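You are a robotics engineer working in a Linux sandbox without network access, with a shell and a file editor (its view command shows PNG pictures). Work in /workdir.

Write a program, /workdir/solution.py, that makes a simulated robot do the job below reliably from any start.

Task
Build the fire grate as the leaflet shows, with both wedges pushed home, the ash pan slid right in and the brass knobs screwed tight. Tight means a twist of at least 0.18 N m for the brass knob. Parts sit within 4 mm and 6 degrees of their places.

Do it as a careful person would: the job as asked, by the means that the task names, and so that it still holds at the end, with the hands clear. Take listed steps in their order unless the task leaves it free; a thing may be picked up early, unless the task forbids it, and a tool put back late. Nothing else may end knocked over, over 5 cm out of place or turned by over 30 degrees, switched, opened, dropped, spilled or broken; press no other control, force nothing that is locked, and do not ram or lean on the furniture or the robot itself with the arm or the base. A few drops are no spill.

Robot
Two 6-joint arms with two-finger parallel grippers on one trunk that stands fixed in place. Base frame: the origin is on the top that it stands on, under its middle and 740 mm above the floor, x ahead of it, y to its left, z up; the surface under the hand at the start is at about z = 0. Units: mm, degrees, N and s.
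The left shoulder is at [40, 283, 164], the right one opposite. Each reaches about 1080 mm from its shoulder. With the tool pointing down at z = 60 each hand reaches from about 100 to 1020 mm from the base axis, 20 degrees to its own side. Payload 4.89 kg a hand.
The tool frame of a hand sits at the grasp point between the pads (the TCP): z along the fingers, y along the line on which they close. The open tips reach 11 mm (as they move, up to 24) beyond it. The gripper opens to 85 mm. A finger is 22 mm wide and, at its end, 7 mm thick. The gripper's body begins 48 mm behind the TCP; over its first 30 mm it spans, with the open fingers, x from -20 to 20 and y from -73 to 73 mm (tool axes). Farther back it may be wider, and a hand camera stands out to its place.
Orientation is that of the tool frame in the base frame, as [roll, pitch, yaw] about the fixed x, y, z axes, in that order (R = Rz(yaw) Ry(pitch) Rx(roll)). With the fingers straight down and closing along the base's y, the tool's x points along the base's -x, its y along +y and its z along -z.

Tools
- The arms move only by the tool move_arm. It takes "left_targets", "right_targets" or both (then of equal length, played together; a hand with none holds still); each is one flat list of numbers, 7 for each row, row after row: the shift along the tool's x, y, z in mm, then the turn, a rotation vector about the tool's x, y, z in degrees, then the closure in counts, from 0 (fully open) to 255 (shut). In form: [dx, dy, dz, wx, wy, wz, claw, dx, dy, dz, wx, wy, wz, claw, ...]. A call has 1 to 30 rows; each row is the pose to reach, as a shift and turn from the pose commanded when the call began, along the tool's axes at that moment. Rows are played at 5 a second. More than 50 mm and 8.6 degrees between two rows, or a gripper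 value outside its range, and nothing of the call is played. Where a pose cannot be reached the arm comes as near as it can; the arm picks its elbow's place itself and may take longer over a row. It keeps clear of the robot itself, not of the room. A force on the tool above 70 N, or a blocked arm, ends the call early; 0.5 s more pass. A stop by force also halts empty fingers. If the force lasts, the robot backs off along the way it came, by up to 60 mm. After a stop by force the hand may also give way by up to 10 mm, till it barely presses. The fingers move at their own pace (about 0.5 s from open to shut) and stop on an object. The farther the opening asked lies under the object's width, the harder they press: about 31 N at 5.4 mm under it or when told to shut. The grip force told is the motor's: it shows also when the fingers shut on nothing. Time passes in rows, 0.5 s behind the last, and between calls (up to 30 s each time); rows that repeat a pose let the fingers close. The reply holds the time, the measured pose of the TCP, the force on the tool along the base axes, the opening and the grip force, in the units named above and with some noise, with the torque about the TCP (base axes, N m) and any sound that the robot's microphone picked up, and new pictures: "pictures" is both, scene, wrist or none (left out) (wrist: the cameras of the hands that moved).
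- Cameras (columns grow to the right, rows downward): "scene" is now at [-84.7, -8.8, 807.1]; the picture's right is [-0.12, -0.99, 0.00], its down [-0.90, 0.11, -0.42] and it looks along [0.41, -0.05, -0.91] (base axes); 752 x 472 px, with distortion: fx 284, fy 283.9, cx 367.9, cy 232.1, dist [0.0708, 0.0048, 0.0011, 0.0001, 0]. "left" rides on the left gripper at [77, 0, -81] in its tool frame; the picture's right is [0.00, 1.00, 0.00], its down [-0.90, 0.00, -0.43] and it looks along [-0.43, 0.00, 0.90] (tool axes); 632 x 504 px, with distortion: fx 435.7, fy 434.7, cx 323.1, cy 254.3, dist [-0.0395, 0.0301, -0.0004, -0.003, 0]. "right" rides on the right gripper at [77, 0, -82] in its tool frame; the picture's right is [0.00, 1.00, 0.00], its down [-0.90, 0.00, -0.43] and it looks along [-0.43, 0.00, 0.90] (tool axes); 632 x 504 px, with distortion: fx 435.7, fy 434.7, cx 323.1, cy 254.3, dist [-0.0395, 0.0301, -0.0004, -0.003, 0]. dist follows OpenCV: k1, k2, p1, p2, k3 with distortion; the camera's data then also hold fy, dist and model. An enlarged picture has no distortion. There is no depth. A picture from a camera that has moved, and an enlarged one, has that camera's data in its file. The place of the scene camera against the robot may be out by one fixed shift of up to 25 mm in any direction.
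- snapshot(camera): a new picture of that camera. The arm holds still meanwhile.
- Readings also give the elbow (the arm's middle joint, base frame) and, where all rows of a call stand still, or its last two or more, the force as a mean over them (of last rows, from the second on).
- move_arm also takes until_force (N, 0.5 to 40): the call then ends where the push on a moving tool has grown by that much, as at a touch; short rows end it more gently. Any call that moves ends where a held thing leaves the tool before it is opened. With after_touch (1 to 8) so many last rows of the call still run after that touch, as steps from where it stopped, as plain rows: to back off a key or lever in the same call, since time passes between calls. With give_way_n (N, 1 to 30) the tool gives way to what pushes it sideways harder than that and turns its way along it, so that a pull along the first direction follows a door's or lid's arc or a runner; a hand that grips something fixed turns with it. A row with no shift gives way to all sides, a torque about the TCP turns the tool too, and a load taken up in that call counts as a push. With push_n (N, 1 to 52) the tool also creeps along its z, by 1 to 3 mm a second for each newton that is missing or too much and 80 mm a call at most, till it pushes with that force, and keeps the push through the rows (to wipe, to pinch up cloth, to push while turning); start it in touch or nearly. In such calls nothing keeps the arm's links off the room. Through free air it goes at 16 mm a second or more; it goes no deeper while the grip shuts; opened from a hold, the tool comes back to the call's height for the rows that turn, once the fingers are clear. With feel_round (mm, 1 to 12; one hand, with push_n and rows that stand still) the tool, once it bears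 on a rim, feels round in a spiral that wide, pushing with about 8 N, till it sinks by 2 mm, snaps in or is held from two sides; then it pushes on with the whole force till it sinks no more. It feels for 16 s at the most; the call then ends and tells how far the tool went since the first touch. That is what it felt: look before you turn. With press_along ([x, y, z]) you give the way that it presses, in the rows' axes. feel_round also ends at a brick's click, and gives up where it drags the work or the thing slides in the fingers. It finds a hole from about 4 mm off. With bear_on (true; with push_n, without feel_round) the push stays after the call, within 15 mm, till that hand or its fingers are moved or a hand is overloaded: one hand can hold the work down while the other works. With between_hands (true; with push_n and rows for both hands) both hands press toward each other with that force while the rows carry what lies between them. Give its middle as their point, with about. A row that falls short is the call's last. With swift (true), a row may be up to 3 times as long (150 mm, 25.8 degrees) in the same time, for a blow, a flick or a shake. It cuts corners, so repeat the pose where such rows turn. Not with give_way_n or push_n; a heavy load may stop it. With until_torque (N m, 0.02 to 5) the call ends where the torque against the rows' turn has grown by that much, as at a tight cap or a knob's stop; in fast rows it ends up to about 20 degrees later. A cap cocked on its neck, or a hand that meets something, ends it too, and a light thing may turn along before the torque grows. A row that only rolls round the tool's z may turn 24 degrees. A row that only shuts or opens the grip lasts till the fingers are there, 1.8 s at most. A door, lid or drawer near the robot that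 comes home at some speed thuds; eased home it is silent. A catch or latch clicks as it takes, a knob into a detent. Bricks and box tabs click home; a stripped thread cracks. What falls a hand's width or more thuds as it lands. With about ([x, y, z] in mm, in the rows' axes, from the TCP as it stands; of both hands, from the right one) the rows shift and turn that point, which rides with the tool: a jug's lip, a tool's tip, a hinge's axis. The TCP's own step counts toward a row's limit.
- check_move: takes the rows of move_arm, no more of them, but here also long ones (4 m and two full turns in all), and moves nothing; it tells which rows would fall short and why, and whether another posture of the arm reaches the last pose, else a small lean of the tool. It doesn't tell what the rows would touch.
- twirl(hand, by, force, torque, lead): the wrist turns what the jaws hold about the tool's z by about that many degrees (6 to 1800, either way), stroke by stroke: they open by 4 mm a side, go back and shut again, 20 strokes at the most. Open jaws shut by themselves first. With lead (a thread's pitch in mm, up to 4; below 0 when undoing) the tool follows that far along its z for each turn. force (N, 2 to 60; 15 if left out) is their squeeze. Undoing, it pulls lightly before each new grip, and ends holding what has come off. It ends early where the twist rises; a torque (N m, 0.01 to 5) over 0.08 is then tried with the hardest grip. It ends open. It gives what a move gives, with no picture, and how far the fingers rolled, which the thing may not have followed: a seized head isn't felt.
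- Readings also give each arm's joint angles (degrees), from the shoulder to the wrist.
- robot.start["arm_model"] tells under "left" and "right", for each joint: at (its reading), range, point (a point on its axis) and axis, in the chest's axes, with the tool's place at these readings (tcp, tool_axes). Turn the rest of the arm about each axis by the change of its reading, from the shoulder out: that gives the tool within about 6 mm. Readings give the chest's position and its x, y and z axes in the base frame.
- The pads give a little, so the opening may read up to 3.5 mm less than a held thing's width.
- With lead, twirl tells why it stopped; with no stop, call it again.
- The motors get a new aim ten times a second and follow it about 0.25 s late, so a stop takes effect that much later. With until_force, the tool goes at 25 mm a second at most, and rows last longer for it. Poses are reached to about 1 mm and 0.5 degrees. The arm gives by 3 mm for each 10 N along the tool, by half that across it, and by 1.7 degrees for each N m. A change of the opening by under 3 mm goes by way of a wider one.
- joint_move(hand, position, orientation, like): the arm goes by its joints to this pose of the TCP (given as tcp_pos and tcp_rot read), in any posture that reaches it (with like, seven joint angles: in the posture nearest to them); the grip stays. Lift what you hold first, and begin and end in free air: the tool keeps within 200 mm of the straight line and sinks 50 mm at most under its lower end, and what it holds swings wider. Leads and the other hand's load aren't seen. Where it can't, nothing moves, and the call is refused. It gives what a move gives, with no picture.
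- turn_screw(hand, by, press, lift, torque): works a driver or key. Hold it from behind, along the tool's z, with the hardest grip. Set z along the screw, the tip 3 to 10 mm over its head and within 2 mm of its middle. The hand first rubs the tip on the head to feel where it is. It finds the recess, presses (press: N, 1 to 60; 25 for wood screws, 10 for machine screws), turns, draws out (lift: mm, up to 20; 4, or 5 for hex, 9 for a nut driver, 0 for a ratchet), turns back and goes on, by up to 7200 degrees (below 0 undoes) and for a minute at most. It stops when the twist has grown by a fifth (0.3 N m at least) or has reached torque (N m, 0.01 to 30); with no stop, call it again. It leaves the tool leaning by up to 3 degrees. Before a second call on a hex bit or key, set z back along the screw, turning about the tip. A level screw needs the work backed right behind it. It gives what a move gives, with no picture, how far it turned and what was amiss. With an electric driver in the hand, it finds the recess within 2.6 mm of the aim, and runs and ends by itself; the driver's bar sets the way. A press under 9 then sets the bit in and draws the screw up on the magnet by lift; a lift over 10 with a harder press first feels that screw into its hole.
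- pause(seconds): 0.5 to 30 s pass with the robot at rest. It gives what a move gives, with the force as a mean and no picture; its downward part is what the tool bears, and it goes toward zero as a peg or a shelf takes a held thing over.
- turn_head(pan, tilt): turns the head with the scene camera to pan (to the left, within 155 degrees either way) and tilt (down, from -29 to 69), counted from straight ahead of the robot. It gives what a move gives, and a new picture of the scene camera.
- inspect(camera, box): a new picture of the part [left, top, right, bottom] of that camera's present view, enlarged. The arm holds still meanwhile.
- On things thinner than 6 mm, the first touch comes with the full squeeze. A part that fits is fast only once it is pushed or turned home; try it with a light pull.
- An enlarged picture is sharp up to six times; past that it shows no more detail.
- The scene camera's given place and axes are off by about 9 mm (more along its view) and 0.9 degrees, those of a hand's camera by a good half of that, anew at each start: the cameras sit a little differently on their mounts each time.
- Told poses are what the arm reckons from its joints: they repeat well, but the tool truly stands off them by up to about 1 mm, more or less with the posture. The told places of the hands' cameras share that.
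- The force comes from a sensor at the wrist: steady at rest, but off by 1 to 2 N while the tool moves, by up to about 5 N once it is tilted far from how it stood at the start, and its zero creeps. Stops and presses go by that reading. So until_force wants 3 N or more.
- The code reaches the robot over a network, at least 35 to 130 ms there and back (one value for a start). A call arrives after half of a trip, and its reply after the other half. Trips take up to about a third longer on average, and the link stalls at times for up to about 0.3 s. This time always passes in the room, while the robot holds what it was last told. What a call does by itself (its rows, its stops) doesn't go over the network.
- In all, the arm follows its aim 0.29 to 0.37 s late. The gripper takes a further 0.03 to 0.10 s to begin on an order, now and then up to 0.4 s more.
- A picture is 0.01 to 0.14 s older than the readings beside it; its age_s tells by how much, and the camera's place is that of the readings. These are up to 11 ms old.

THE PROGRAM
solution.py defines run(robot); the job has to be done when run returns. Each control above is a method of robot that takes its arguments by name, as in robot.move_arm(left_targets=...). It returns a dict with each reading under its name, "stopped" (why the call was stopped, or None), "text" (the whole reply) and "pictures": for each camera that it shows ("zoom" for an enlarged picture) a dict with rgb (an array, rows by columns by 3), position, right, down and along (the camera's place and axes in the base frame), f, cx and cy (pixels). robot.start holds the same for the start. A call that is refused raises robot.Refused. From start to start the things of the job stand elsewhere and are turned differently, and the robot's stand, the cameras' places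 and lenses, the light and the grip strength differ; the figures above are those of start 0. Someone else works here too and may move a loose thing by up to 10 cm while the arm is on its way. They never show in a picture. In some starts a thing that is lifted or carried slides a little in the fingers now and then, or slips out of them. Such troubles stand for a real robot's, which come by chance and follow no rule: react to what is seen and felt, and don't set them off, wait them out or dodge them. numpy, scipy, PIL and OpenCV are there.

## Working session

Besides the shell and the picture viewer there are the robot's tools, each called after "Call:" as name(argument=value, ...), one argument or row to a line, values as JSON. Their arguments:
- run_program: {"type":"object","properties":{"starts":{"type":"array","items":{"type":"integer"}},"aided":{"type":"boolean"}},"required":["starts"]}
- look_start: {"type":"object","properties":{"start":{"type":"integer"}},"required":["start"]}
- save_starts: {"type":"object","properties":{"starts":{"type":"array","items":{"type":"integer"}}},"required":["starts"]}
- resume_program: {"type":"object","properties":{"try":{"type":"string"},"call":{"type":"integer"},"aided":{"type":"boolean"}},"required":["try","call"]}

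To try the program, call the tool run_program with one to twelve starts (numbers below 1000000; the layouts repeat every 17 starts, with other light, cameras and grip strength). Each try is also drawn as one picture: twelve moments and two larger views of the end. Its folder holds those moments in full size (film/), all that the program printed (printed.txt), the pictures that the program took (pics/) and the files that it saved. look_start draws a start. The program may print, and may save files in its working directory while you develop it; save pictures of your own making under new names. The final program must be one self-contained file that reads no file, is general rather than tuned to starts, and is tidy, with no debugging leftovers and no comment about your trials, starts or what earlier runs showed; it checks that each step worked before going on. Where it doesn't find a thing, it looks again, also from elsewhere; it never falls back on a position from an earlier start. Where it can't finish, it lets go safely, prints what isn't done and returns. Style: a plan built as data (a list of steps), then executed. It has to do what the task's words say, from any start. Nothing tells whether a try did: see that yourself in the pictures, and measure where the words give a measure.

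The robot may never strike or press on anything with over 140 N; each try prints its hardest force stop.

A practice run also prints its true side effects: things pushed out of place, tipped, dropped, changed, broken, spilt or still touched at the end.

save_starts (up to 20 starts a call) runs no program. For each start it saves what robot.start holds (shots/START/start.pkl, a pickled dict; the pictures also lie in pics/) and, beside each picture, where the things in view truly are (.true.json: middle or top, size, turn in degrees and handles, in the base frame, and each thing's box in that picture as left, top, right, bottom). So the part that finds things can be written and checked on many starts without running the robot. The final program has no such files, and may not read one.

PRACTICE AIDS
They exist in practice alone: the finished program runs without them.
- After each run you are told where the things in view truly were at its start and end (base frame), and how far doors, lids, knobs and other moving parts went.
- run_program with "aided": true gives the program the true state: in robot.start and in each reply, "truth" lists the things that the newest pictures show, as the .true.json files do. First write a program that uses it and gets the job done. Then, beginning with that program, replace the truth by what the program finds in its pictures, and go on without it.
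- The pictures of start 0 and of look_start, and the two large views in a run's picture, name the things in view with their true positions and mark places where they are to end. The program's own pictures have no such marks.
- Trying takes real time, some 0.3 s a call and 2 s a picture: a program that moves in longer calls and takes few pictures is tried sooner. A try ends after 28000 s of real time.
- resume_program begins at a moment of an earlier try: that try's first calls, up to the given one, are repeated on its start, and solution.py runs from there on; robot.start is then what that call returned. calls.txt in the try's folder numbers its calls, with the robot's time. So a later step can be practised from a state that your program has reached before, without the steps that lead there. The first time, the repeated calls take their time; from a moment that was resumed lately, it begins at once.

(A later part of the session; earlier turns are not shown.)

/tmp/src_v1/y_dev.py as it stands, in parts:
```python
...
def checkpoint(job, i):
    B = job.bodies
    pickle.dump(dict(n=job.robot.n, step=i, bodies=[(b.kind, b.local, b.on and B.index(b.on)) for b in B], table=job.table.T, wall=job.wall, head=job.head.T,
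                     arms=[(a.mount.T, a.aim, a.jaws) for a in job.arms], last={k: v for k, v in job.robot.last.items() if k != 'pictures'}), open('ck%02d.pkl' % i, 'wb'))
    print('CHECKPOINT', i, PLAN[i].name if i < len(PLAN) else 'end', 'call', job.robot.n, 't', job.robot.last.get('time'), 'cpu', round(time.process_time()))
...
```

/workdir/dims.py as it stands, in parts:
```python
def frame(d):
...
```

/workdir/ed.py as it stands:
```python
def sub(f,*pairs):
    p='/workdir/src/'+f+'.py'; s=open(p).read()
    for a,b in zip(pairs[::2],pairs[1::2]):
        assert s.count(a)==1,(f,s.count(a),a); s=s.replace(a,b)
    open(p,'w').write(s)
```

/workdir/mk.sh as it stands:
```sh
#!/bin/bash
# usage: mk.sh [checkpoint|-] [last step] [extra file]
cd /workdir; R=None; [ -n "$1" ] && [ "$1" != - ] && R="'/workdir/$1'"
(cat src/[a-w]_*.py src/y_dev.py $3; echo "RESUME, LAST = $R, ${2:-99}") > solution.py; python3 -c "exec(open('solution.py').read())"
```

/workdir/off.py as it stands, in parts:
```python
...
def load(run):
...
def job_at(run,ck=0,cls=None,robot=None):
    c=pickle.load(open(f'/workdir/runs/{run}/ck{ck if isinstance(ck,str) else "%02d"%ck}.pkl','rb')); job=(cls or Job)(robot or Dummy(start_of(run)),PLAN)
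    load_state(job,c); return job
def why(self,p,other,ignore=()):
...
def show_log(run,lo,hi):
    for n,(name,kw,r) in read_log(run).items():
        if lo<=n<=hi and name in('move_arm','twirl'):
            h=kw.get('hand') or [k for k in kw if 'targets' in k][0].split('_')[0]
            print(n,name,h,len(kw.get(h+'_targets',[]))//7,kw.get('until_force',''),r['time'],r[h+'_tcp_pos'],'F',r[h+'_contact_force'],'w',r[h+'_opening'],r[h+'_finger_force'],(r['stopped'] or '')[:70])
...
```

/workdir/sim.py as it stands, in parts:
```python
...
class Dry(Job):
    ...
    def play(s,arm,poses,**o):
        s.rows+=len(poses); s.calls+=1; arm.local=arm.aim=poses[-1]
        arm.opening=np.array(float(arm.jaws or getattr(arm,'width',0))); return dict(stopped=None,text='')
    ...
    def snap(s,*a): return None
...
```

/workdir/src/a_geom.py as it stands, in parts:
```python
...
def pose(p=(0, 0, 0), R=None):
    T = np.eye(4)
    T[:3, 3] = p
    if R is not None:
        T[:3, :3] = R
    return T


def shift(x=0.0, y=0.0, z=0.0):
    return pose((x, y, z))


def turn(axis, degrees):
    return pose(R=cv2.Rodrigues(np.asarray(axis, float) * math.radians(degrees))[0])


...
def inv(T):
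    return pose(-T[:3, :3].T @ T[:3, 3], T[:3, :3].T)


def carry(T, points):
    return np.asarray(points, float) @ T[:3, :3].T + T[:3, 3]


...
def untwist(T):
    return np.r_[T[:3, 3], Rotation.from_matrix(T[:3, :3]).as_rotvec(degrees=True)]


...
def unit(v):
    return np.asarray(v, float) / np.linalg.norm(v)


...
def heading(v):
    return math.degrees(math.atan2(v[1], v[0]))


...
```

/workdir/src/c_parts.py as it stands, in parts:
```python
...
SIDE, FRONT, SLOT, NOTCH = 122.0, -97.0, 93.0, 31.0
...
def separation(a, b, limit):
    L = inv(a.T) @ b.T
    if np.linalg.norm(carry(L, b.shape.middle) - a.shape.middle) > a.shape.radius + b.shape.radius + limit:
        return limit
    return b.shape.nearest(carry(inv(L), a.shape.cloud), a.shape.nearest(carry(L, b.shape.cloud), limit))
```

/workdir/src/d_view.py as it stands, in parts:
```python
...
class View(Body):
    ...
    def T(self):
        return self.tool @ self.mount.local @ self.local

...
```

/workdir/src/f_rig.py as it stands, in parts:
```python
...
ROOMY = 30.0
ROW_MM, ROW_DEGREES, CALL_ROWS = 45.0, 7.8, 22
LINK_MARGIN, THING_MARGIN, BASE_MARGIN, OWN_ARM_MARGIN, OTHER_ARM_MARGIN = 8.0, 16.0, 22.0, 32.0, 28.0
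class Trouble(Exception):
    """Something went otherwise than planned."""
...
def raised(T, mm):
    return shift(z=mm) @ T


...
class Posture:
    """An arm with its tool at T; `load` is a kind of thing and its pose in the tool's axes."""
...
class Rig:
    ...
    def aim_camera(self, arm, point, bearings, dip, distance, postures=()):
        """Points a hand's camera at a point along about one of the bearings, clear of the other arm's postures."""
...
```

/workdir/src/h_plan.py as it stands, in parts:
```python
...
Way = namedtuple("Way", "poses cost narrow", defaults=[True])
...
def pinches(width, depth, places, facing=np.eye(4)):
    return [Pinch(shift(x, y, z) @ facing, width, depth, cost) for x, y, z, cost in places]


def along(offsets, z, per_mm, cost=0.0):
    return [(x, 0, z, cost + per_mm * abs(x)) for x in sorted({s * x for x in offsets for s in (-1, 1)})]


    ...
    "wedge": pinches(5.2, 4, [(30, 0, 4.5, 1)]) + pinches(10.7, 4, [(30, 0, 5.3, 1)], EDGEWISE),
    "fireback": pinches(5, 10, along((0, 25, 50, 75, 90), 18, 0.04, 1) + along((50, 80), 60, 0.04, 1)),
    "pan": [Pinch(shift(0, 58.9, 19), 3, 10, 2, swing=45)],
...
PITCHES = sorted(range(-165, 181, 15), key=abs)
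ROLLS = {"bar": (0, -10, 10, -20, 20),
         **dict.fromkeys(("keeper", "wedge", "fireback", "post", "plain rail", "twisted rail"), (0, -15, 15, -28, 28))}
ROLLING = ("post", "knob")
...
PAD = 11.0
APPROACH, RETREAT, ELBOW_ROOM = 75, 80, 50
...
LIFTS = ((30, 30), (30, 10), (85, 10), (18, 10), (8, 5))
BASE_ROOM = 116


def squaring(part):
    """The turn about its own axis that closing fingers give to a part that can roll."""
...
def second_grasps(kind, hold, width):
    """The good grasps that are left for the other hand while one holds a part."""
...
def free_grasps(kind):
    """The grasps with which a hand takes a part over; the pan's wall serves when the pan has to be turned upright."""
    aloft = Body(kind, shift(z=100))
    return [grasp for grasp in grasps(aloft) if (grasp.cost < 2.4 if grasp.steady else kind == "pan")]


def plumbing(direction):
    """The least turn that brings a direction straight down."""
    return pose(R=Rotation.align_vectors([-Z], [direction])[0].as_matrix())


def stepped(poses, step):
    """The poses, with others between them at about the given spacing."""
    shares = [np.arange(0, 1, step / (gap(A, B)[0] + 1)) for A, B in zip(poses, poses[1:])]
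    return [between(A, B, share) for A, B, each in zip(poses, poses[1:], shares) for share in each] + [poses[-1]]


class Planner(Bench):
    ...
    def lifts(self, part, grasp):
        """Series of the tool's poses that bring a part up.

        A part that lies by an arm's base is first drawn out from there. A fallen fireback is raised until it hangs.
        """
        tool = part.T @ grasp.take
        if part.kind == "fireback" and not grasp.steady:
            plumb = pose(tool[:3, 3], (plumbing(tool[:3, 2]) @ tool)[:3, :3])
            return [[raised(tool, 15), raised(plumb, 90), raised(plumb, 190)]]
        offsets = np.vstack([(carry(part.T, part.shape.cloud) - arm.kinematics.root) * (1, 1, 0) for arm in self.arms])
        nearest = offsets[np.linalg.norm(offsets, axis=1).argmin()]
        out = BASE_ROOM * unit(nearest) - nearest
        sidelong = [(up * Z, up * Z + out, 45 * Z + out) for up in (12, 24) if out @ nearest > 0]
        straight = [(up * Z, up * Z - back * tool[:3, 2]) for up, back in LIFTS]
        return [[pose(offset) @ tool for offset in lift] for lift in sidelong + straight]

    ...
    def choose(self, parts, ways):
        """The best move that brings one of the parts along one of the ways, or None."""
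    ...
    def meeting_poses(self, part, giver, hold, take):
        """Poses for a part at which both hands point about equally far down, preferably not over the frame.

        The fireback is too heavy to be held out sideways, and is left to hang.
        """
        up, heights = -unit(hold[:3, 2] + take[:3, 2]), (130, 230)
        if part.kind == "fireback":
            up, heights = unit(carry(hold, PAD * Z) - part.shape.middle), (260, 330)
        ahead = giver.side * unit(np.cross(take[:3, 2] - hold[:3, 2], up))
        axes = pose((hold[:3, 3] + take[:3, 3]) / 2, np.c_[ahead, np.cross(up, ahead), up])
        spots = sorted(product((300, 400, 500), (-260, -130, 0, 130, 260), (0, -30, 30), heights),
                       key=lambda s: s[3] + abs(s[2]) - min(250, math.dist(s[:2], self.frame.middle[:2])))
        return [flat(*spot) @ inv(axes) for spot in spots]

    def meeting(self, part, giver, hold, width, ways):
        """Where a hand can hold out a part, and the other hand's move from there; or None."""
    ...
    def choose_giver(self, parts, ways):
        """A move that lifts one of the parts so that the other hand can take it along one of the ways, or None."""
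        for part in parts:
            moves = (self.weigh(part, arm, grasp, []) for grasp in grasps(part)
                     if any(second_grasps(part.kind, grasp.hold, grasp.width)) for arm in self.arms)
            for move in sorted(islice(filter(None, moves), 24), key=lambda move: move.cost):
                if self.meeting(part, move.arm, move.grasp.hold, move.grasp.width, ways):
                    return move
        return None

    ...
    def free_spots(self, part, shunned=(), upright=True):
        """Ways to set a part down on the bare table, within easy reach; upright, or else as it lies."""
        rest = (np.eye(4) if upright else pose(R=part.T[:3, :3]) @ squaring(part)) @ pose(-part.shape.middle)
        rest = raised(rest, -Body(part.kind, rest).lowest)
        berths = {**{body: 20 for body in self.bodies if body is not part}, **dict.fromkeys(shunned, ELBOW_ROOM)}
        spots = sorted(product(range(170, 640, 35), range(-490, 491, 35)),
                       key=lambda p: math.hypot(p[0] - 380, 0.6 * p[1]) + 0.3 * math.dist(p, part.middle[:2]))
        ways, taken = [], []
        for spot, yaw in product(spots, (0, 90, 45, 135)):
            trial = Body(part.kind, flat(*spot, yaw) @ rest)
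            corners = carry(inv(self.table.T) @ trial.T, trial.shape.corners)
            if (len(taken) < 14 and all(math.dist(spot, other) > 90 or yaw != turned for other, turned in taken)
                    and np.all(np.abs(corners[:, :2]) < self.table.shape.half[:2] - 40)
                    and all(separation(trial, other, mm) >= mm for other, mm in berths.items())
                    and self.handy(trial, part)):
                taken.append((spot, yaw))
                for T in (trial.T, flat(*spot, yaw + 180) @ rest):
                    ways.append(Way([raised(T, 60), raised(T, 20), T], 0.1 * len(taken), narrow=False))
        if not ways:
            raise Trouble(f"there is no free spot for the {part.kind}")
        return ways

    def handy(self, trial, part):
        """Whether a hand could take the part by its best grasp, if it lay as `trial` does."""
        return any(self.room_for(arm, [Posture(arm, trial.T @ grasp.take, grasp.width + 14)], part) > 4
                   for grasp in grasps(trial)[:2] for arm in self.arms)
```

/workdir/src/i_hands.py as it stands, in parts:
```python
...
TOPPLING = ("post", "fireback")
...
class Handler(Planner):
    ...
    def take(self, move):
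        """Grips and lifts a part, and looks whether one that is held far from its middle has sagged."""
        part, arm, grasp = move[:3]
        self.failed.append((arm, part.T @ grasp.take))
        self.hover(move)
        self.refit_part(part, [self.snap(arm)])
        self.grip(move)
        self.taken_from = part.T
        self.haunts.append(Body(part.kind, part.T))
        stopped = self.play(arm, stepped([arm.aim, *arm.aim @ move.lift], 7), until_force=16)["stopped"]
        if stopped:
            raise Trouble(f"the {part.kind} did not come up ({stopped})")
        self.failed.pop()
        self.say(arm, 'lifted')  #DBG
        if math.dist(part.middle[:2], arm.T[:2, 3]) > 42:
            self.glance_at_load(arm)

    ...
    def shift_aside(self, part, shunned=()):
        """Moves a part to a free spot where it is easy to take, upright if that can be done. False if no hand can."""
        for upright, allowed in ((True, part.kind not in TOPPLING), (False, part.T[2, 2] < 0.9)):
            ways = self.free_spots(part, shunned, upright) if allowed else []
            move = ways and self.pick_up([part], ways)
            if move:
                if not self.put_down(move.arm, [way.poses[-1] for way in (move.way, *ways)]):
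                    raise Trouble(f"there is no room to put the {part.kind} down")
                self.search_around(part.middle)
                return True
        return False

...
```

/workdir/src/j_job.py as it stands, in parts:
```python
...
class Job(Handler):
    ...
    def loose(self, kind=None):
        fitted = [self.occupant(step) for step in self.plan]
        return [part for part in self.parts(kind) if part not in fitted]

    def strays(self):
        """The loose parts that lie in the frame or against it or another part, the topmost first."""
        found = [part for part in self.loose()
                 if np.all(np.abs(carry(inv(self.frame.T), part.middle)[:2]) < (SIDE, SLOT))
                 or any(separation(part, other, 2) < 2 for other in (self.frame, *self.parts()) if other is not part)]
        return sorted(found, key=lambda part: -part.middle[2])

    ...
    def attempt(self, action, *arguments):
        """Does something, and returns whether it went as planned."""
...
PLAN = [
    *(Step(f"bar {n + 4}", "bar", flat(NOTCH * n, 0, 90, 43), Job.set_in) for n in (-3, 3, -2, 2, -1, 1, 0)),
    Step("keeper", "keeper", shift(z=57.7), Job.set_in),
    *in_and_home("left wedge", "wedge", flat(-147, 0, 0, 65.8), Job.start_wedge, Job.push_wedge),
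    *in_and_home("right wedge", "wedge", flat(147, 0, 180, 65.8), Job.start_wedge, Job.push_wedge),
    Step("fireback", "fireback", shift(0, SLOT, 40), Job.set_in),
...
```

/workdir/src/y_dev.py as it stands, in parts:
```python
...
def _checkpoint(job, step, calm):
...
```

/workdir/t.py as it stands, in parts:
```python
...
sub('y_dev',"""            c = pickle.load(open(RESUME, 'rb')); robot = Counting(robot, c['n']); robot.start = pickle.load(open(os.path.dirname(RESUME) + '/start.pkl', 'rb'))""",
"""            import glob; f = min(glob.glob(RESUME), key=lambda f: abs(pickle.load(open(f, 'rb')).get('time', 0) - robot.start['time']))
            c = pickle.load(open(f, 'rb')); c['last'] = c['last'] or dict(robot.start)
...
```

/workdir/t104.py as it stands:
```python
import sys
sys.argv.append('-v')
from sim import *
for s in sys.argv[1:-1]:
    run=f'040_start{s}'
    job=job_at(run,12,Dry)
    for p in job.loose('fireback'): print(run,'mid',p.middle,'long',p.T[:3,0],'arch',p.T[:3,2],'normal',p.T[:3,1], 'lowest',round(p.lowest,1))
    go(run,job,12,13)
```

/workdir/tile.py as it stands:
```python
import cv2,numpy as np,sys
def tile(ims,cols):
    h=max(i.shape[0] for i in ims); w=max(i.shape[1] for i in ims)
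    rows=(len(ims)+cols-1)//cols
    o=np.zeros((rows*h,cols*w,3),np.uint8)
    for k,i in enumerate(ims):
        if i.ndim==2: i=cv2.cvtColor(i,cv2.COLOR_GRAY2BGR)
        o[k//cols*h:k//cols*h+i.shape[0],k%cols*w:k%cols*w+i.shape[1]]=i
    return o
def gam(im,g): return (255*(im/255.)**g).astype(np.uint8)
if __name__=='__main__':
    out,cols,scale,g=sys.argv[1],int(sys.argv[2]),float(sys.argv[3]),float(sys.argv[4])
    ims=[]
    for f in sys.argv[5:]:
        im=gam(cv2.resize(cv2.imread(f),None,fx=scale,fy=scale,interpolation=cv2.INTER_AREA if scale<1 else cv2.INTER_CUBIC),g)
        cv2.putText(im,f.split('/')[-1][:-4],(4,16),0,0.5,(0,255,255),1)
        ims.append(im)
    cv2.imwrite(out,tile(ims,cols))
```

```bash
cd /workdir && cat ed.py && cat > t106.py <<'E'
from ed import *
sub('h_plan','''            plumb = pose(tool[:3, 3], (plumbing(tool[:3, 2]) @ tool)[:3, :3])
            return [[raised(tool, 15), raised(plumb, 90), raised(plumb, 190)]]
''','''            pads = carry(tool, PAD * Z)
            plumb = pose(pads, (plumbing(tool[:3, 2]) @ tool)[:3, :3]) @ shift(z=-PAD)
            across = 2 * (part.middle - pads) * (1, 1, 0)
            return [[raised(tool, 15), *(pose(way * share * across + up * Z) @ plumb for share, up in REARING)]
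                    for way in (1, 0.5, 0)]
''','''BASE_ROOM = 116
''','''BASE_ROOM = 116
# A fallen fireback is reared over its far end: the share of the way there, and the height.
REARING = ((0.15, 90), (0.5, 160), (0.9, 205))
''','''ROLLS = {"bar": (0, -10, 10, -20, 20),
         **dict.fromkeys(("keeper", "wedge", "fireback", "post",''','''ROLLS = {"bar": (0, -10, 10, -20, 20), "fireback": (0, -15, 15, -28, 28, -40, 40),
         **dict.fromkeys(("keeper", "wedge", "post",''')
sub('i_hands','''        stopped = self.play(arm, stepped([arm.aim, *arm.aim @ move.lift], 7), until_force=16)["stopped"]
        if stopped:
            raise Trouble(f"the {part.kind} did not come up ({stopped})")
''','''        rows = stepped([arm.aim, *arm.aim @ move.lift], 6)
        for chunk in np.array_split(rows, math.ceil(len(rows) / MOST_ROWS)):
            stopped = self.play(arm, chunk, until_force=16)["stopped"]
            if stopped:
                raise Trouble(f"the {part.kind} did not come up ({stopped})")
''')
sub('f_rig','ROW_MM, ROW_DEGREES, CALL_ROWS = 45.0, 7.8, 22','ROW_MM, ROW_DEGREES, CALL_ROWS, MOST_ROWS = 45.0, 7.8, 22, 30')
E
python3 t106.py; cat > src/x14.py <<'E'
def experiment(job):
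    job.plan = [PLAN[12]]
    for part in job.loose('fireback'):
        move = job.choose([part], [])
        if move:
            arm = move.arm; job.attempt(job.take, move); job.say(arm, 'hang'); print('HOLD', untwist(inv(move.grasp.hold) @ inv(part.local)))
            job.aim_camera(arm.other, arm.T[:3, 3] - 90 * Z, [heading(arm.T[:3, 1]), heading(-arm.T[:3, 1])], 30, 380); job.snap(arm.other)
    job.plan = []
E
./mk.sh runs/040_start143/ck12.pkl 99 src/x14.py; grep -h CK runs/040_start*/printed.txt
```

```text
def sub(f,*pairs):
    p='/workdir/src/'+f+'.py'; s=open(p).read()
    for a,b in zip(pairs[::2],pairs[1::2]):
        assert s.count(a)==1,(f,s.count(a),a); s=s.replace(a,b)
    open(p,'w').write(s)
CK 12 fireback call 79 t 176.7 cpu 26
CK 12 fireback call 78 t 174.1 cpu 25
CK 12 fireback call 78 t 181.1 cpu 26
CK 12 fireback call 210 t 523.3 cpu 82
CK 12 fireback call 78 t 172.5 cpu 25
CK 12 fireback call 78 t 172.2 cpu 25
CK 12 fireback call 211 t 517.5 cpu 66
CK 12 fireback call 78 t 168.8 cpu 25
CK 12 fireback call 78 t 172.7 cpu 25
CK 12 fireback call 79 t 179.8 cpu 25
```

```bash
cd /workdir && python3 - <<'E'
from ed import *
sub('y_dev',"key=lambda f: abs(pickle.load(open(f, 'rb')).get('time', 0) - robot.start['time']))","key=lambda f: (lambda c: abs((c.get('time') or c['last']['time']) - robot.start['time']))(pickle.load(open(f, 'rb'))))")
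E
./mk.sh 'runs/040_start1*/ck12.pkl' 99 src/x14.py; tail -1 solution.py; for s in 143 147 148 153; do sed -n '78,80p' runs/040_start$s/calls.txt; done
```

```text
RESUME, LAST = '/workdir/runs/040_start1*/ck12.pkl', 99
78 176.7 s move_arm
79 176.7 s inspect
80 184.1 s move_arm
78 172.6 s inspect
79 179.8 s move_arm
80 179.8 s snapshot
78 172.3 s inspect
79 179.9 s move_arm
80 179.9 s snapshot
78 172.7 s inspect
79 180.0 s move_arm
80 180.0 s snapshot
```

Call:
resume_program(
  try="040_start143",
  call=79,
)

```text
start 143: the program ran to its end; ended at 210 s after 12 calls; force stops 0; side effects: grate back is still touched; picture: runs/041_start143/film.png
truly, at the start (base frame, mm): grate frame middle [407.0, -47.0, 44.0], turned -96.0 degrees; grate bar middle [233.0, 395.0, 20.0], turned -179.0 degrees; grate bar middle [136.0, 44.0, 20.0], turned -123.0 degrees; grate bar middle [249.0, 331.0, 20.0], turned -20.0 degrees; grate bar middle [113.0, 215.0, 20.0], turned -146.0 degrees; grate bar middle [399.0, 470.0, 20.0], turned 17.0 degrees; grate bar middle [314.0, 150.0, 20.0], turned 0.0 degrees; grate bar middle [285.0, 122.0, 20.0], turned 0.0 degrees; flat keeper middle [310.0, -371.0, 4.0], turned -90.0 degrees; bright wedge middle [384.0, -237.0, 9.0], turned -32.0 degrees; front post middle [445.0, -406.0, 69.0], turned -90.0 degrees; bright wedge middle [438.0, -306.0, 9.0], turned -120.0 degrees; front post middle [445.0, -464.0, 69.0], turned -90.0 degrees; plain rail middle [247.0, -417.0, 6.0], turned -86.0 degrees; twisted rail middle [147.0, -228.0, 6.0], turned 74.0 degrees; arched fireback middle [515.0, -360.0, 54.0], turned -90.0 degrees
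truly, at the end (base frame, mm): grate frame middle [407.0, -47.0, 44.0], turned -96.0 degrees; grate bar middle [136.0, 44.0, 20.0], turned -123.0 degrees; grate bar middle [249.0, 331.0, 20.0], turned -20.0 degrees; grate bar middle [113.0, 215.0, 20.0], turned -146.0 degrees; grate bar middle [399.0, 470.0, 20.0], turned 17.0 degrees; grate bar middle [314.0, 150.0, 20.0], turned 0.0 degrees; grate bar middle [285.0, 122.0, 20.0], turned 0.0 degrees; flat keeper middle [310.0, -371.0, 4.0], turned -90.0 degrees; bright wedge middle [384.0, -237.0, 9.0], turned -32.0 degrees; front post middle [445.0, -406.0, 69.0], turned -90.0 degrees; bright wedge middle [438.0, -306.0, 9.0], turned -120.0 degrees; front post middle [445.0, -464.0, 69.0], turned -90.0 degrees; plain rail middle [247.0, -417.0, 6.0], turned -86.0 degrees; twisted rail middle [147.0, -228.0, 6.0], turned 74.0 degrees; arched fireback middle [577.0, -475.0, 157.0], turned -89.0 degrees; ash pan middle [497.0, 298.0, 14.0], turned -98.0 degrees
```

```bash
cd /workdir && grep -v '^ *$' runs/041_start143/printed.txt; ls runs/041_start143 runs/041_start143/pics; python3 - <<'E'
from off import *
show_log('041_start143',0,999)
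import glob
fs=sorted(glob.glob('runs/041_start143/o*.jpg')); ims=[cv2.imread(f) for f in fs]
last=cv2.imread(sorted(glob.glob('runs/041_start143/pics/*.png'))[-1])
a=np.hstack([ims[0],gam(last,.7)]); b=ims[1]
w=max(a.shape[1],b.shape[1]); cv2.imwrite('v/a.png',np.vstack([np.pad(x,((0,0),(0,w-x.shape[1]),(0,0))) for x in (a,b)]))
E
```

```text
   move fireback [ 517. -348.   38.] right at [90.   0.   3.4] z [-0.  -0.3  1. ] open 14 cost 13.1
     look 82 0.97 [-0.4 -0.4 -0.9  0.  -0.   0. ]
     down 84 [ 0.1  0.6 -0.1 -0.1 -0.   0. ] F [-2.9 -0.4 -2.1] M [  3. -53.   6.] w 14.4
     lifted 87 F [ 0.1  0.4 -5.3] M [21.  3. -1.] w 2.9
     grip 89 [0.35, 0.34, 0.86] [-1.6  0.2  3.1  0.1 39.7  0. ]
     hang 89 F [ 0.1  0.4 -5.3] M [21.  3. -1.] w 2.9
HOLD [ 15.3  -0.2   1.5  -0.1 -39.7  -0. ]
undone []
runs/041_start143:
calls.txt
film
film.png
log.pkl
o0082_look.jpg
o0089_grip.jpg
pics
printed.txt
solution.py
start.pkl

runs/041_start143/pics:
101_zoom.json
101_zoom.png
105_right.json
105_right.png
112_right.json
112_right.png
113_zoom.json
113_zoom.png
116_left.json
116_left.png
80 move_arm right 13  183.2 [477.1, -257.5, 400.7] F [-1.8, -0.1, -2.1] w 85.1 0.1 
81 move_arm right 12  186.3 [464.8, -256.9, 86.0] F [-2.9, -0.2, -1.7] w 85.1 0.1 
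83 move_arm right 5  188.1 [489.6, -258.6, 65.7] F [-3.0, 0.0, -2.2] w 14.4 0.1 
84 move_arm right 9 6 190.5 [522.5, -258.8, 40.0] F [-2.9, -0.4, -2.1] w 14.4 0.1 
85 move_arm right 2  191.8 [523.7, -258.6, 43.7] F [0.6, 0.2, 4.6] w 6.1 35.4 
86 move_arm right 26 16 198.5 [547.0, -313.0, 163.9] F [0.5, 0.4, -4.8] w 2.9 31.7 
87 move_arm right 25 16 205.2 [574.4, -419.8, 256.6] F [0.1, 0.4, -5.3] w 2.9 31.5 
90 move_arm left 16  209.7 [419.5, -264.0, 333.7] F [-1.4, 1.2, 2.0] w 85.1 0.1 
```

View /workdir/v/a.png

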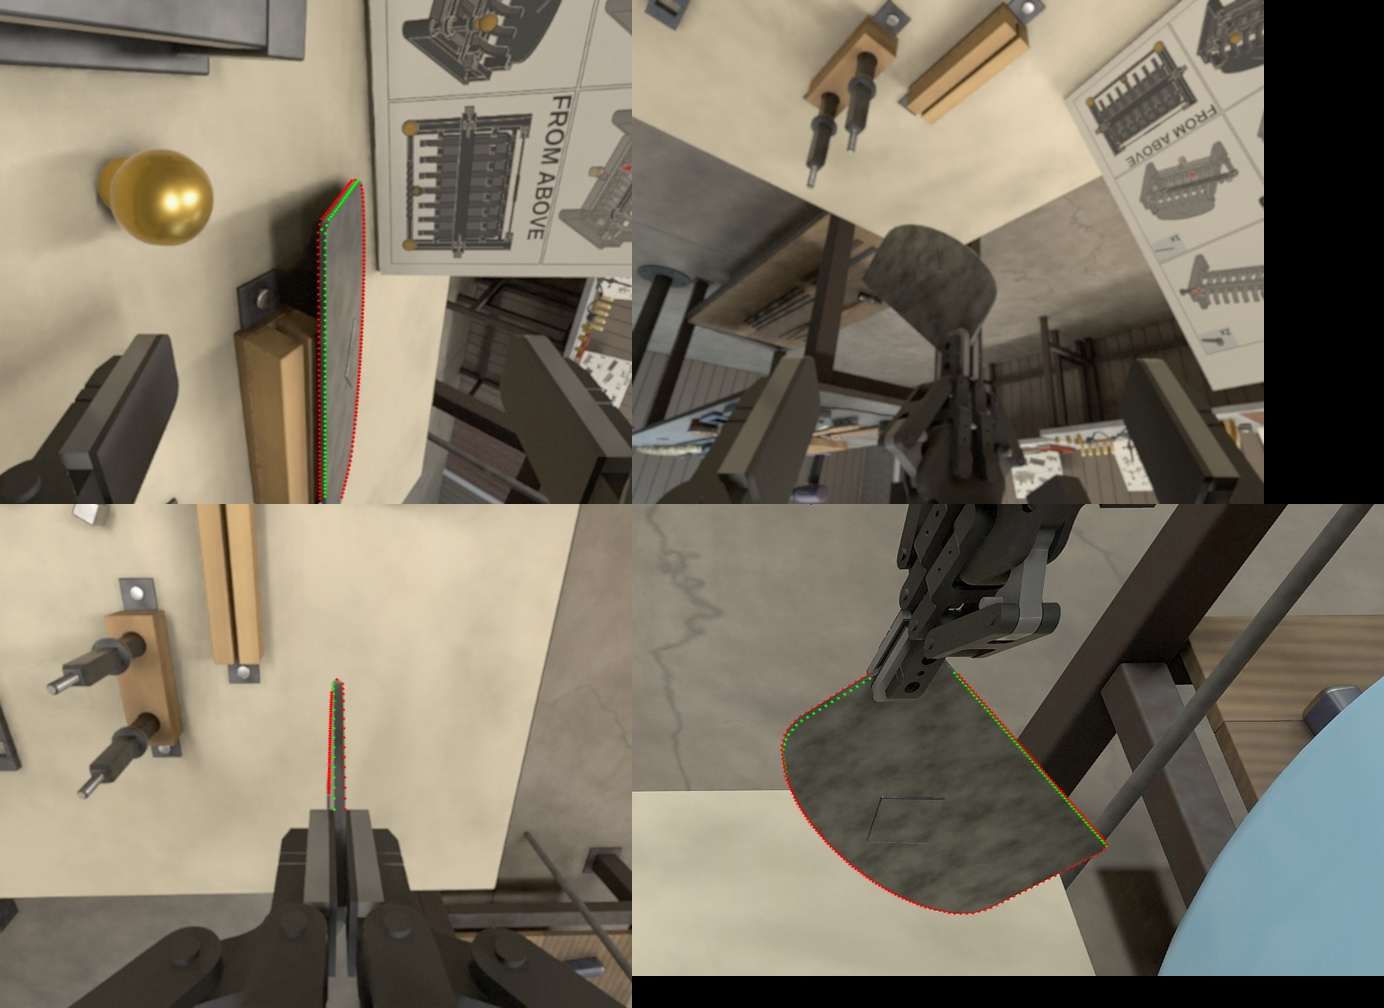

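```bash
cd /workdir && cat > t107.py <<'E'
from ed import *
sub('h_plan','''        The fireback is too heavy to be held out sideways, and is left to hang.
        """
        up, heights = -unit(hold[:3, 2] + take[:3, 2]), (130, 230)
        if part.kind == "fireback":
            up, heights = unit(carry(hold, PAD * Z) - part.shape.middle), (260, 330)
''','''        The fireback is too heavy to be held out by one end, and is left to hang lengthwise.
        """
        up, heights = -unit(hold[:3, 2] + take[:3, 2]), (130, 230)
        if part.kind == "fireback":
            up = math.copysign(1, hold[0, 3]) * X
            heights = (230, 300) if take[:3, 2] @ up < -0.4 else ()
''','''        if not ways:
            raise Trouble(f"there is no free spot for the {part.kind}")
''','',
'''"fireback": pinches(5, 10, along((0, 25,''','''"fireback": pinches(3, 10, along((0, 25,''')
sub('i_hands','''        for upright, allowed in ((True, part.kind not in TOPPLING), (False, part.T[2, 2] < 0.9)):
''','''        fallen = part.T[2, 2] < 0.9 and part.kind != "fireback"
        for upright, allowed in ((True, part.kind not in TOPPLING), (False, fallen)):
''')
E
python3 t107.py; (OMP_NUM_THREADS=1 timeout 550 python3 t104.py 143 144 145 146 147 > v/l1.txt 2>&1 & OMP_NUM_THREADS=1 timeout 550 python3 t104.py 148 149 150 153 > v/l2.txt 2>&1; wait); cat v/l1.txt v/l2.txt | grep -v mid
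```

```text
   move knob [ 466. -223.    0.] right at [ 0.   0.  32.3] z [ 0.  0. -1.] open 50 cost 1.0
   move knob [415. -35.   0.] left at [ 0.   0.  32.3] z [ 0.  0. -1.] open 50 cost 1.0
   move knob [415. -35.   0.] left at [ 0.   0.  32.3] z [ 0.  0. -1.] open 50 cost 1.0
   move knob [415. -35.   0.] left at [ 0.   0.  32.3] z [ 0.  0. -1.] open 50 cost 1.0
040_start143 25s rows 304 knR1 knL1 knL1 knL1 FAIL no hand can bring the fireback to its place @lower/fetch
   move knob [ 454. -158.    0.] right at [ 0.   0.  32.3] z [ 0.  0. -1.] open 50 cost 1.1
   move knob [380.  70.   0.] left at [ 0.   0.  32.3] z [ 0.  0. -1.] open 50 cost 1.0
   move knob [380.  70.   0.] left at [ 0.   0.  32.3] z [ 0.  0. -1.] open 50 cost 1.0
   move knob [380.  70.   0.] left at [ 0.   0.  32.3] z [ 0.  0. -1.] open 50 cost 1.0
040_start144 29s rows 303 knR1 knL1 knL1 knL1 FAIL no hand can bring the fireback to its place @lower/fetch
   move knob [ 448. -238.    0.] right at [ 0.   0.  32.3] z [ 0.  0. -1.] open 50 cost 1.0
040_start145 32s rows 84 knR1 FAIL no hand can bring the fireback to its place @lower/fetch
   move keeper [ 390. -375.    0.] right at [-4.7  0.  28. ] z [ 0.5  0.  -0.9] open 36.6 cost 3.1
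   move knob [ 461. -112.    0.] right at [ 0.   0.  32.3] z [ 0.  0. -1.] open 50 cost 1.4
040_start146 31s rows 168 keR3 knR1 FAIL no hand can bring the fireback to its place @lower/fetch
040_start147 19s rows 0 FAIL no hand can bring the fireback to its place @lower/fetch
040_start148 18s rows 0 FAIL no hand can bring the fireback to its place @lower/fetch
   move keeper [ 307. -265.    0.] right at [ 0.   0.  25.8] z [ 0.  0. -1.] open 44.6 cost 1.2
   move wedge [ 374. -169.    0.] right at [-2.   0.  27.6] z [ 0.  0. -1.] open 27.4 cost 1.3
   move wedge [ 381. -333.    0.] right at [-13.8   0.   26.7] z [ 0.7  0.  -0.7] open 27.4 cost 4.9
   move knob [431. -95.   9.] right at [ 21.7 -12.5  24.7] z [-0.2  0.8 -0.5] open 50 cost 6.9
040_start149 106s rows 334 keR1 weR1 weR5 knR7 FAIL no hand can bring the fireback to its place @lower/fetch
   move knob [ 452. -143.    0.] right at [ 0.   0.  32.3] z [ 0.  0. -1.] open 50 cost 0.9
   move wedge [ 455. -189.    0.] right at [-2.   0.  27.6] z [ 0.  0. -1.] open 35.4 cost 1.3
040_start150 44s rows 153 knR1 weR1 FAIL no hand can bring the fireback to its place @lower/fetch
   move wedge [ 506. -172.    0.] right at [-2.   0.  27.6] z [ 0.  0. -1.] open 22.4 cost 2.0
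040_start153 33s rows 83 weR2 FAIL no hand can bring the fireback to its place @lower/fetch
```

```bash
cd /workdir && cat src/a_geom.py | sed -n 60,143p; cat > t108.py <<'E'
from sim import *
job=job_at('040_start143',12,Dry); p=job.loose('fireback')[0]
m=job.choose([p],[]); hold=m.grasp.hold; giver=m.arm; taker=giver.other
print(len(free_grasps('fireback')),[ (g.take[:3,2].round(1).tolist(),round(g.cost,1)) for g in free_grasps('fireback')][::2])
for spin in (0,40):
  h=hold@shift(z=12)@turn(Y,-spin)@shift(z=-12)
  if h[0,2]>0.1: h=hold@shift(z=12)@turn(Y,spin)@shift(z=-12)
  for g in second_grasps('fireback',h,3):
    c=Counter()
    for T in job.meeting_poses(p,giver,h,g.take):
        giving=Posture(giver,T@h,3,('fireback',inv(h)))
        c[why(job,giving,taker.base,[p])[:7],why(job,Posture(taker,T@g.take,27),giving.balls,[p])[:7]]+=1
    print(spin,h[:3,0],g.take[:3,2],g.take[:3,0],c.most_common(8))
E
python3 t108.py
```

```text
    v = untwist(inv(A) @ B)
    return np.linalg.norm(v[:3]), np.linalg.norm(v[3:])


def unit(v):
    return np.asarray(v, float) / np.linalg.norm(v)


def wrap(a):
    return (a + 180.0) % 360.0 - 180.0


def heading(v):
    return math.degrees(math.atan2(v[1], v[0]))


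DOWN = pose(R=np.diag([-1.0, 1.0, -1.0]))
MIRROR = np.diag([1.0, -1.0, 1.0, 1.0])
JOINT_LOW = np.array([-170.0, -95.0, 2.0, -66.0, -170.0, -175.0])
JOINT_HIGH = np.array([170.0, 112.0, 159.0, 273.0, 170.0, 175.0])
UPPER_ARM, FOREARM, WRIST_SIDE, WRIST_AHEAD, WRIST_TO_TCP = 425.0, 392.0, 134.0, 100.0, 242.0
# Base, shoulder, upper arm, elbow, forearm and the three wrist links: how many balls, and their radius.
LINKS = ((5, 68), (4, 63), (11, 58), (4, 63), (12, 48), (5, 46), (4, 46), (4, 44))
BALL_LINKS = np.repeat(np.arange(len(LINKS)), [count for count, _ in LINKS])
FIXED_BALLS = LINKS[0][0] + 1
BALL_RADII = np.array([LINKS[link][1] for link in BALL_LINKS], float)
BALL_WEIGHTS = np.vstack([np.linspace(*np.eye(9)[i:i + 2], count) for i, (count, _) in enumerate(LINKS)])


class Kinematics:
    """Elbow-up kinematics of one arm; the left arm is the right one mirrored."""

    def __init__(self, hand, root):
        self.root = np.asarray(root, float)
        self.mirror = MIRROR if hand == "left" else np.eye(4)

    def polar(self, T):
        """A tool pose as swing, reach, height, pitch, fifth and sixth joint; None if too near."""
        L = self.mirror @ pose(-self.root) @ T @ self.mirror
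        wrist = L[:3, 3] - WRIST_TO_TCP * L[:3, 2]
        square = wrist[0] ** 2 + wrist[1] ** 2 - WRIST_SIDE ** 2
        if square < 1.0:
            return None
        reach = math.sqrt(square)
        swing = wrap(heading(wrist) - heading((reach, WRIST_SIDE)))
        L = turn(Z, -swing) @ L
        z = L[:3, 2]
        pitch = heading((-z[2], -z[0]))
        fifth = 90.0 - math.degrees(math.asin(np.clip(z[1], -1, 1)))
        rest = turn(X, fifth - 90.0) @ turn(Y, -pitch) @ L
        return np.array([swing, reach, wrist[2], pitch, fifth, -heading(-rest[:3, 0])])

    def from_polar(self, c):
        swing, reach, height, pitch, fifth, sixth = c
        L = (turn(Z, swing) @ shift(reach, WRIST_SIDE, height) @ turn(Y, pitch) @ turn(X, 90.0 - fifth)
             @ turn(Z, -sixth) @ DOWN @ shift(z=WRIST_TO_TCP))
        return pose(self.root) @ self.mirror @ L @ self.mirror

    def joints(self, T):
        """The joint angles for a tool pose, or None if it is out of reach."""
        c = self.polar(T)
        if c is None:
            return None
        swing, reach, height, pitch, fifth, sixth = c
        a = reach - WRIST_AHEAD * math.cos(math.radians(pitch))
        b = height + WRIST_AHEAD * math.sin(math.radians(pitch))
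        cosine = (a * a + b * b - UPPER_ARM ** 2 - FOREARM ** 2) / (2 * UPPER_ARM * FOREARM)
        if abs(cosine) > 1:
            return None
        elbow = math.acos(cosine)
        shoulder = heading((b, a)) - heading((UPPER_ARM + FOREARM * cosine, FOREARM * math.sin(elbow)))
        elbow = math.degrees(elbow)
        q = np.array([swing, shoulder, elbow, shoulder + elbow - pitch, fifth, sixth])
        return q if np.all(q > JOINT_LOW) and np.all(q < JOINT_HIGH) else None

    def balls(self, q, T):
        """The links as a chain of balls (x, y, z, radius), in the order of LINKS."""
        shoulder, forearm = math.radians(q[1]), math.radians(q[1] + q[2])
        elbow = UPPER_ARM * np.array([math.sin(shoulder), 0, math.cos(shoulder)])
        wrist = elbow + FOREARM * np.array([math.sin(forearm), 0, math.cos(forearm)])
        knots = carry(pose(self.root) @ self.mirror @ turn(Z, q[0]),
                      [-150 * Z, 10 * Z, 160 * Y, elbow + 160 * Y, elbow + 20 * Y, wrist - 13 * Y, wrist + 146 * Y])
        knots = np.r_[knots, carry(T, [-(WRIST_TO_TCP + 12) * Z, -150 * Z])]
        return np.c_[BALL_WEIGHTS @ knots, BALL_RADII]
32 [([0.0, 0.0, -1.0], 0.0), ([0.3, 0.0, -1.0], 0.7), ([-0.3, 0.0, -1.0], 0.7), ([0.5, 0.0, -0.9], 1.5), ([-0.5, 0.0, -0.9], 1.5), ([0.0, 0.0, -1.0], 1.5), ([0.0, 0.0, -1.0], 1.6), ([0.0, 0.0, -1.0], 1.6), ([0.7, 0.0, -0.7], 2.2), ([-0.7, 0.0, -0.7], 2.2), ([0.3, 0.0, -1.0], 2.2), ([-0.3, 0.0, -1.0], 2.2), ([0.3, 0.0, -1.0], 2.4), ([-0.3, 0.0, -1.0], 2.4), ([0.3, 0.0, -1.0], 2.4), ([-0.3, 0.0, -1.0], 2.4)]
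0 [1. 0. 0.] [ 0.7  0.  -0.7] [-0.7  0.  -0.7] []
0 [1. 0. 0.] [ 0.7  0.  -0.7] [ 0.7 -0.   0.7] []
0 [1. 0. 0.] [-0.7  0.  -0.7] [-0.7  0.   0.7] [(('reach', 'mast0:3'), 27), (('mast0:3', 'mast0:3'), 22), (('frame2:', 'mast0:3'), 8), (('reach', 'wall:-5'), 4), (('reach', 'wall:-2'), 2), (('reach', 'wall:-7'), 2), (('reach', 'wall:-4'), 2), (('reach', 'wall:2'), 2)]
0 [1. 0. 0.] [-0.7  0.  -0.7] [ 0.7 -0.  -0.7] [(('reach', 'mast0:3'), 27), (('mast0:3', 'mast0:3'), 17), (('frame2:', 'mast0:3'), 7), (('mast0:3', 'joint5:'), 5), (('reach', 'wall:-5'), 4), (('reach', 'wall:-2'), 2), (('reach', 'wall:-7'), 2), (('reach', 'wall:-4'), 2)]
40 [0.8 0.  0.6] [ 0.  0. -1.] [-1.  0.  0.] []
40 [0.8 0.  0.6] [ 0.  0. -1.] [ 1. -0.  0.] []
40 [0.8 0.  0.6] [-0.3  0.  -1. ] [-1.   0.   0.3] []
40 [0.8 0.  0.6] [-0.3  0.  -1. ] [ 1.  -0.  -0.3] []
40 [0.8 0.  0.6] [-0.5  0.  -0.9] [-0.9  0.   0.5] [(('mast0:3', 'mast0:3'), 31), (('frame2:', 'mast0:3'), 15), (('joint5:', 'wall:-9'), 4), (('mast0:3', 'wall:-7'), 4), (('mast0:3', 'wall:-5'), 2), (('mast0:3', 'wall:-8'), 2), (('mast0:3', 'wall:-1'), 2), (('reach', 'wall:-7'), 2)]
40 [0.8 0.  0.6] [-0.5  0.  -0.9] [ 0.9 -0.  -0.5] [(('mast0:3', 'mast0:3'), 24), (('frame2:', 'mast0:3'), 13), (('mast0:3', 'joint5:'), 6), (('mast0:3', 'reach'), 4), (('joint5:', 'wall:-9'), 4), (('mast0:3', 'wall:-7'), 4), (('mast0:3', 'wall:-5'), 2), (('mast0:3', 'wall:-8'), 2)]
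40 [0.8 0.  0.6] [ 0.  0. -1.] [-1.  0.  0.] []
40 [0.8 0.  0.6] [ 0.  0. -1.] [ 1. -0.  0.] []
40 [0.8 0.  0.6] [ 0.  0. -1.] [-1.  0.  0.] []
40 [0.8 0.  0.6] [ 0.  0. -1.] [ 1. -0.  0.] []
40 [0.8 0.  0.6] [ 0.  0. -1.] [-1.  0.  0.] []
40 [0.8 0.  0.6] [ 0.  0. -1.] [ 1. -0.  0.] []
40 [0.8 0.  0.6] [-0.7  0.  -0.7] [-0.7  0.   0.7] [(('mast0:3', 'mast0:3'), 37), (('frame2:', 'mast0:3'), 19), (('mast0:3', 'wall:-2'), 2), (('mast0:3', 'wall:-5'), 2), (('mast0:3', 'wall:-7'), 2), (('reach', 'wall:-4'), 2), (('joint5:', 'wall:-5'), 2), (('mast0:3', 'wall:2'), 2)]
40 [0.8 0.  0.6] [-0.7  0.  -0.7] [ 0.7 -0.  -0.7] [(('mast0:3', 'mast0:3'), 31), (('frame2:', 'mast0:3'), 18), (('mast0:3', 'joint5:'), 5), (('mast0:3', 'wall:-2'), 2), (('mast0:3', 'wall:-5'), 2), (('mast0:3', 'wall:-7'), 2), (('reach', 'wall:-4'), 2), (('joint5:', 'wall:-5'), 2)]
40 [0.8 0.  0.6] [-0.3  0.  -1. ] [-1.   0.   0.3] []
40 [0.8 0.  0.6] [-0.3  0.  -1. ] [ 1.  -0.  -0.3] []
40 [0.8 0.  0.6] [-0.3  0.  -1. ] [-1.   0.   0.3] []
40 [0.8 0.  0.6] [-0.3  0.  -1. ] [ 1.  -0.  -0.3] []
40 [0.8 0.  0.6] [-0.3  0.  -1. ] [-1.   0.   0.3] []
40 [0.8 0.  0.6] [-0.3  0.  -1. ] [ 1.  -0.  -0.3] []
```

```bash
cd /workdir && cat > t108.py <<'E'
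from sim import *
job=job_at('040_start143',12,Dry); p=job.loose('fireback')[0]
m=job.choose([p],[]); hold=m.grasp.hold; giver=m.arm; taker=giver.other
step=PLAN[12]; ways=[Way([job.frame.T@raised(step.goal@turn(Z,y),h) for h in (64,47,0)],0) for y in (0,180)]
for spin in (0,40):
  h=hold@shift(z=12)@turn(Y,-spin)@shift(z=-12)
  print(spin,bool(job.meeting(p,giver,h,3,ways)))
  for g in second_grasps('fireback',h,3):
    c=Counter(); approach = [g.take @ shift(z=-back) for back in (0, 25, APPROACH, 2 * APPROACH)]
    for T in job.meeting_poses(p,giver,h,g.take):
        giving=Posture(giver,T@h,3,('fireback',inv(h))); leaving = Posture(giver, T @ h @ shift(z=-RETREAT), 13)
        r=[why(job,giving,taker.base,[p]),why(job,leaving,taker.base,[p])]+[why(job,Posture(taker,T@e,27),giving.balls,[p]) for e in approach]+[why(job,giving,Posture(taker,T@e,27).balls,[p]) for e in approach]
        bad=[(i,x) for i,x in enumerate(r) if x=='reach' or float(x.split(':')[1])<12]
        c[(bad[0][0],bad[0][1][:5]) if bad else 'ok']+=1
    if c: print(spin,g.take[:3,2],g.take[:3,0],c.most_common(8))
E
python3 t108.py
```

```text
0 False
0 [-0.7  0.  -0.7] [-0.7  0.   0.7] [((0, 'reach'), 48), ('ok', 17), ((0, 'frame'), 4), ((1, 'own:-'), 3), ((5, 'wall:'), 3), ((2, 'other'), 2), ((1, 'link-'), 2), ((5, 'link-'), 2)]
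0 [-0.7  0.  -0.7] [ 0.7 -0.  -0.7] [((0, 'reach'), 48), ('ok', 15), ((2, 'joint'), 5), ((0, 'frame'), 4), ((1, 'own:-'), 3), ((2, 'reach'), 2), ((1, 'link-'), 2), ((5, 'link-'), 2)]
40 True
40 [-0.5  0.  -0.9] [-0.9  0.   0.5] [('ok', 32), ((2, 'wall:'), 17), ((0, 'frame'), 9), ((3, 'wall:'), 6), ((5, 'wall:'), 5), ((0, 'reach'), 4), ((0, 'joint'), 4), ((4, 'wall:'), 3)]
40 [-0.5  0.  -0.9] [ 0.9 -0.  -0.5] [('ok', 27), ((2, 'wall:'), 17), ((0, 'frame'), 9), ((2, 'joint'), 7), ((3, 'wall:'), 6), ((0, 'reach'), 4), ((2, 'reach'), 4), ((0, 'joint'), 4)]
40 [-0.7  0.  -0.7] [-0.7  0.   0.7] [('ok', 37), ((2, 'wall:'), 13), ((0, 'frame'), 8), ((4, 'wall:'), 7), ((5, 'wall:'), 6), ((0, 'reach'), 4), ((0, 'joint'), 4), ((3, 'wall:'), 3)]
40 [-0.7  0.  -0.7] [ 0.7 -0.  -0.7] [('ok', 33), ((2, 'wall:'), 13), ((0, 'frame'), 8), ((4, 'wall:'), 6), ((5, 'wall:'), 5), ((2, 'joint'), 5), ((0, 'reach'), 4), ((0, 'joint'), 4)]
```

```bash
cd /workdir && cat > t109.py <<'E'
from ed import *
sub('h_plan','along((0, 25, 50, 75, 90), 18, 0.04, 1)','along((50, 75, 90), 18, 0.04, 1)',
'''        """A move that lifts one of the parts so that the other hand can take it along one of the ways, or None."""
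        for part in parts:
''','''        """A move that lifts one of the parts so that the other hand can take it along one of the ways, or None.

        A fallen fireback swings round in the fingers, so its meeting can only be planned once it hangs.
        """
        for part in parts:
            if part.kind == "fireback" and part.T[2, 2] < 0.9:
                return self.choose([part], [])
''','''                    and all(separation(trial, other, mm) >= mm for other, mm in berths.items())
''','''                    and not self.within_frame(trial)
                    and all(separation(trial, other, mm) >= mm for other, mm in berths.items())
''','''    def handy(self, trial, part):''','''    def within_frame(self, part):
        return np.all(np.abs(carry(inv(self.frame.T), part.middle)[:2]) < (SIDE, SLOT))

    def handy(self, trial, part):''')
sub('j_job','''        found = [part for part in self.loose()
                 if np.all(np.abs(carry(inv(self.frame.T), part.middle)[:2]) < (SIDE, SLOT))
''','''        found = [part for part in self.loose() if self.within_frame(part)
''')
E
python3 t109.py; cat > src/x14.py <<'E'
def experiment(job):
    job.plan = [PLAN[12]]
    globals()['MOST_ATTEMPTS'] = 3
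    Rig.checkpoint = lambda job, step, calm: _checkpoint(job, step, calm) if not calm else None
    for _ in range(3):
        if job.attempt(job.perform, PLAN[12]): break
        job.checkpoint(PLAN[12], False); job.attempt(job.review, job.current.middle)
    job.plan = []
E
./mk.sh 'runs/040_start1*/ck12.pkl' 99 src/x14.py
```

```text
(no output)
```

Call:
resume_program(
  try="040_start143",
  call=79,
)

```text
start 143: the program ran to its end; ended at 258 s after 38 calls; force stops 0; side effects: none; picture: runs/042_start143/film.png
truly, at the start (base frame, mm): grate frame middle [407.0, -47.0, 44.0], turned -96.0 degrees; grate bar middle [233.0, 395.0, 20.0], turned -179.0 degrees; grate bar middle [136.0, 44.0, 20.0], turned -123.0 degrees; grate bar middle [249.0, 331.0, 20.0], turned -20.0 degrees; grate bar middle [113.0, 215.0, 20.0], turned -146.0 degrees; grate bar middle [399.0, 470.0, 20.0], turned 17.0 degrees; grate bar middle [314.0, 150.0, 20.0], turned 0.0 degrees; grate bar middle [285.0, 122.0, 20.0], turned 0.0 degrees; flat keeper middle [310.0, -371.0, 4.0], turned -90.0 degrees; bright wedge middle [384.0, -237.0, 9.0], turned -32.0 degrees; front post middle [445.0, -406.0, 69.0], turned -90.0 degrees; bright wedge middle [438.0, -306.0, 9.0], turned -120.0 degrees; front post middle [445.0, -464.0, 69.0], turned -90.0 degrees; plain rail middle [247.0, -417.0, 6.0], turned -86.0 degrees; twisted rail middle [147.0, -228.0, 6.0], turned 74.0 degrees; arched fireback middle [515.0, -360.0, 54.0], turned -90.0 degrees
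truly, at the end (base frame, mm): grate frame middle [407.0, -47.0, 44.0], turned -96.0 degrees; grate bar middle [233.0, 395.0, 20.0], turned -179.0 degrees; grate bar middle [136.0, 44.0, 20.0], turned -123.0 degrees; grate bar middle [249.0, 331.0, 20.0], turned -20.0 degrees; grate bar middle [113.0, 215.0, 20.0], turned -146.0 degrees; grate bar middle [399.0, 470.0, 20.0], turned 17.0 degrees; grate bar middle [314.0, 150.0, 20.0], turned 0.0 degrees; grate bar middle [285.0, 122.0, 20.0], turned 0.0 degrees; flat keeper middle [310.0, -371.0, 4.0], turned -90.0 degrees; bright wedge middle [384.0, -237.0, 9.0], turned -32.0 degrees; front post middle [445.0, -406.0, 69.0], turned -90.0 degrees; bright wedge middle [438.0, -306.0, 9.0], turned -120.0 degrees; front post middle [445.0, -464.0, 69.0], turned -90.0 degrees; plain rail middle [247.0, -417.0, 6.0], turned -86.0 degrees; twisted rail middle [147.0, -228.0, 6.0], turned 74.0 degrees; arched fireback middle [504.0, -58.0, 86.0], turned 84.0 degrees
```

```bash
cd /workdir && grep -v '^ *$' runs/042_start143/printed.txt
```

```text
   move fireback [ 517. -348.   38.] right at [75.   0.   3.5] z [-0.  -0.5  0.9] open 25 cost 15.0
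     look 81 0.95 [-0.4 -0.2 -0.3  0.  -0.   0. ]
     down 83 [-0.3 -0.2 -0.1 -0.  -0.1 -0. ] F [-2.  -0.2 -1.6] M [  0. -36.   2.] w 25.3
     lifted 86 F [-0.2  0.4 -5.3] M [21. -2. -1.] w 2.9
     grip 88 [0.4, 0.39, 0.85] [-1.7  0.2  1.7  0.2 26.6  0.1]
   move fireback [ 575. -486.  221.] left at [ 7.3  0.  76.6] z [-0.5  0.  -0.9] open 27 cost 2.5
     grip 93 [0.88, 0.82] [ 0.1 -0.  -0.  -0.3  1.5  0.1]
     down 95 [-0.2 -0.4  0.   0.1 -0.3  0.1] F [-0.7  1.5  3.5] M [28. -7. 12.] w 27.2
     frame [-0.1 -0.5  0.2 -0.1  0.  -0. ] [0.96, 0.93, 0.98] [-0.2  0.   0.4] [ 0.   0.5 -0.8]
     grip 106 [0.95, 0.89] [ 0.2  0.1 -0.6  0.1 -0.1  0.1]
      [109] stopped in row 10 (left hand): touch
     in 109 [ 0.5 -0.1 -0.6  0.2 -0.   0. ] F [-0.5  0.3 -4.7] M [ 12. -19.  -7.] w 5.6
     frame [ 0.5  0.2  0.2  0.  -0.   0. ] [0.96, 0.95, 0.92] [ 0.2 -0.2  0.3] [ 0.3  0.5 -1.2]
     seat 115 [0.55, 1.03] [-0.1 -0.4  0.   0.  -0.   0. ]
fireback: 0.4 mm from its place
undone []
```

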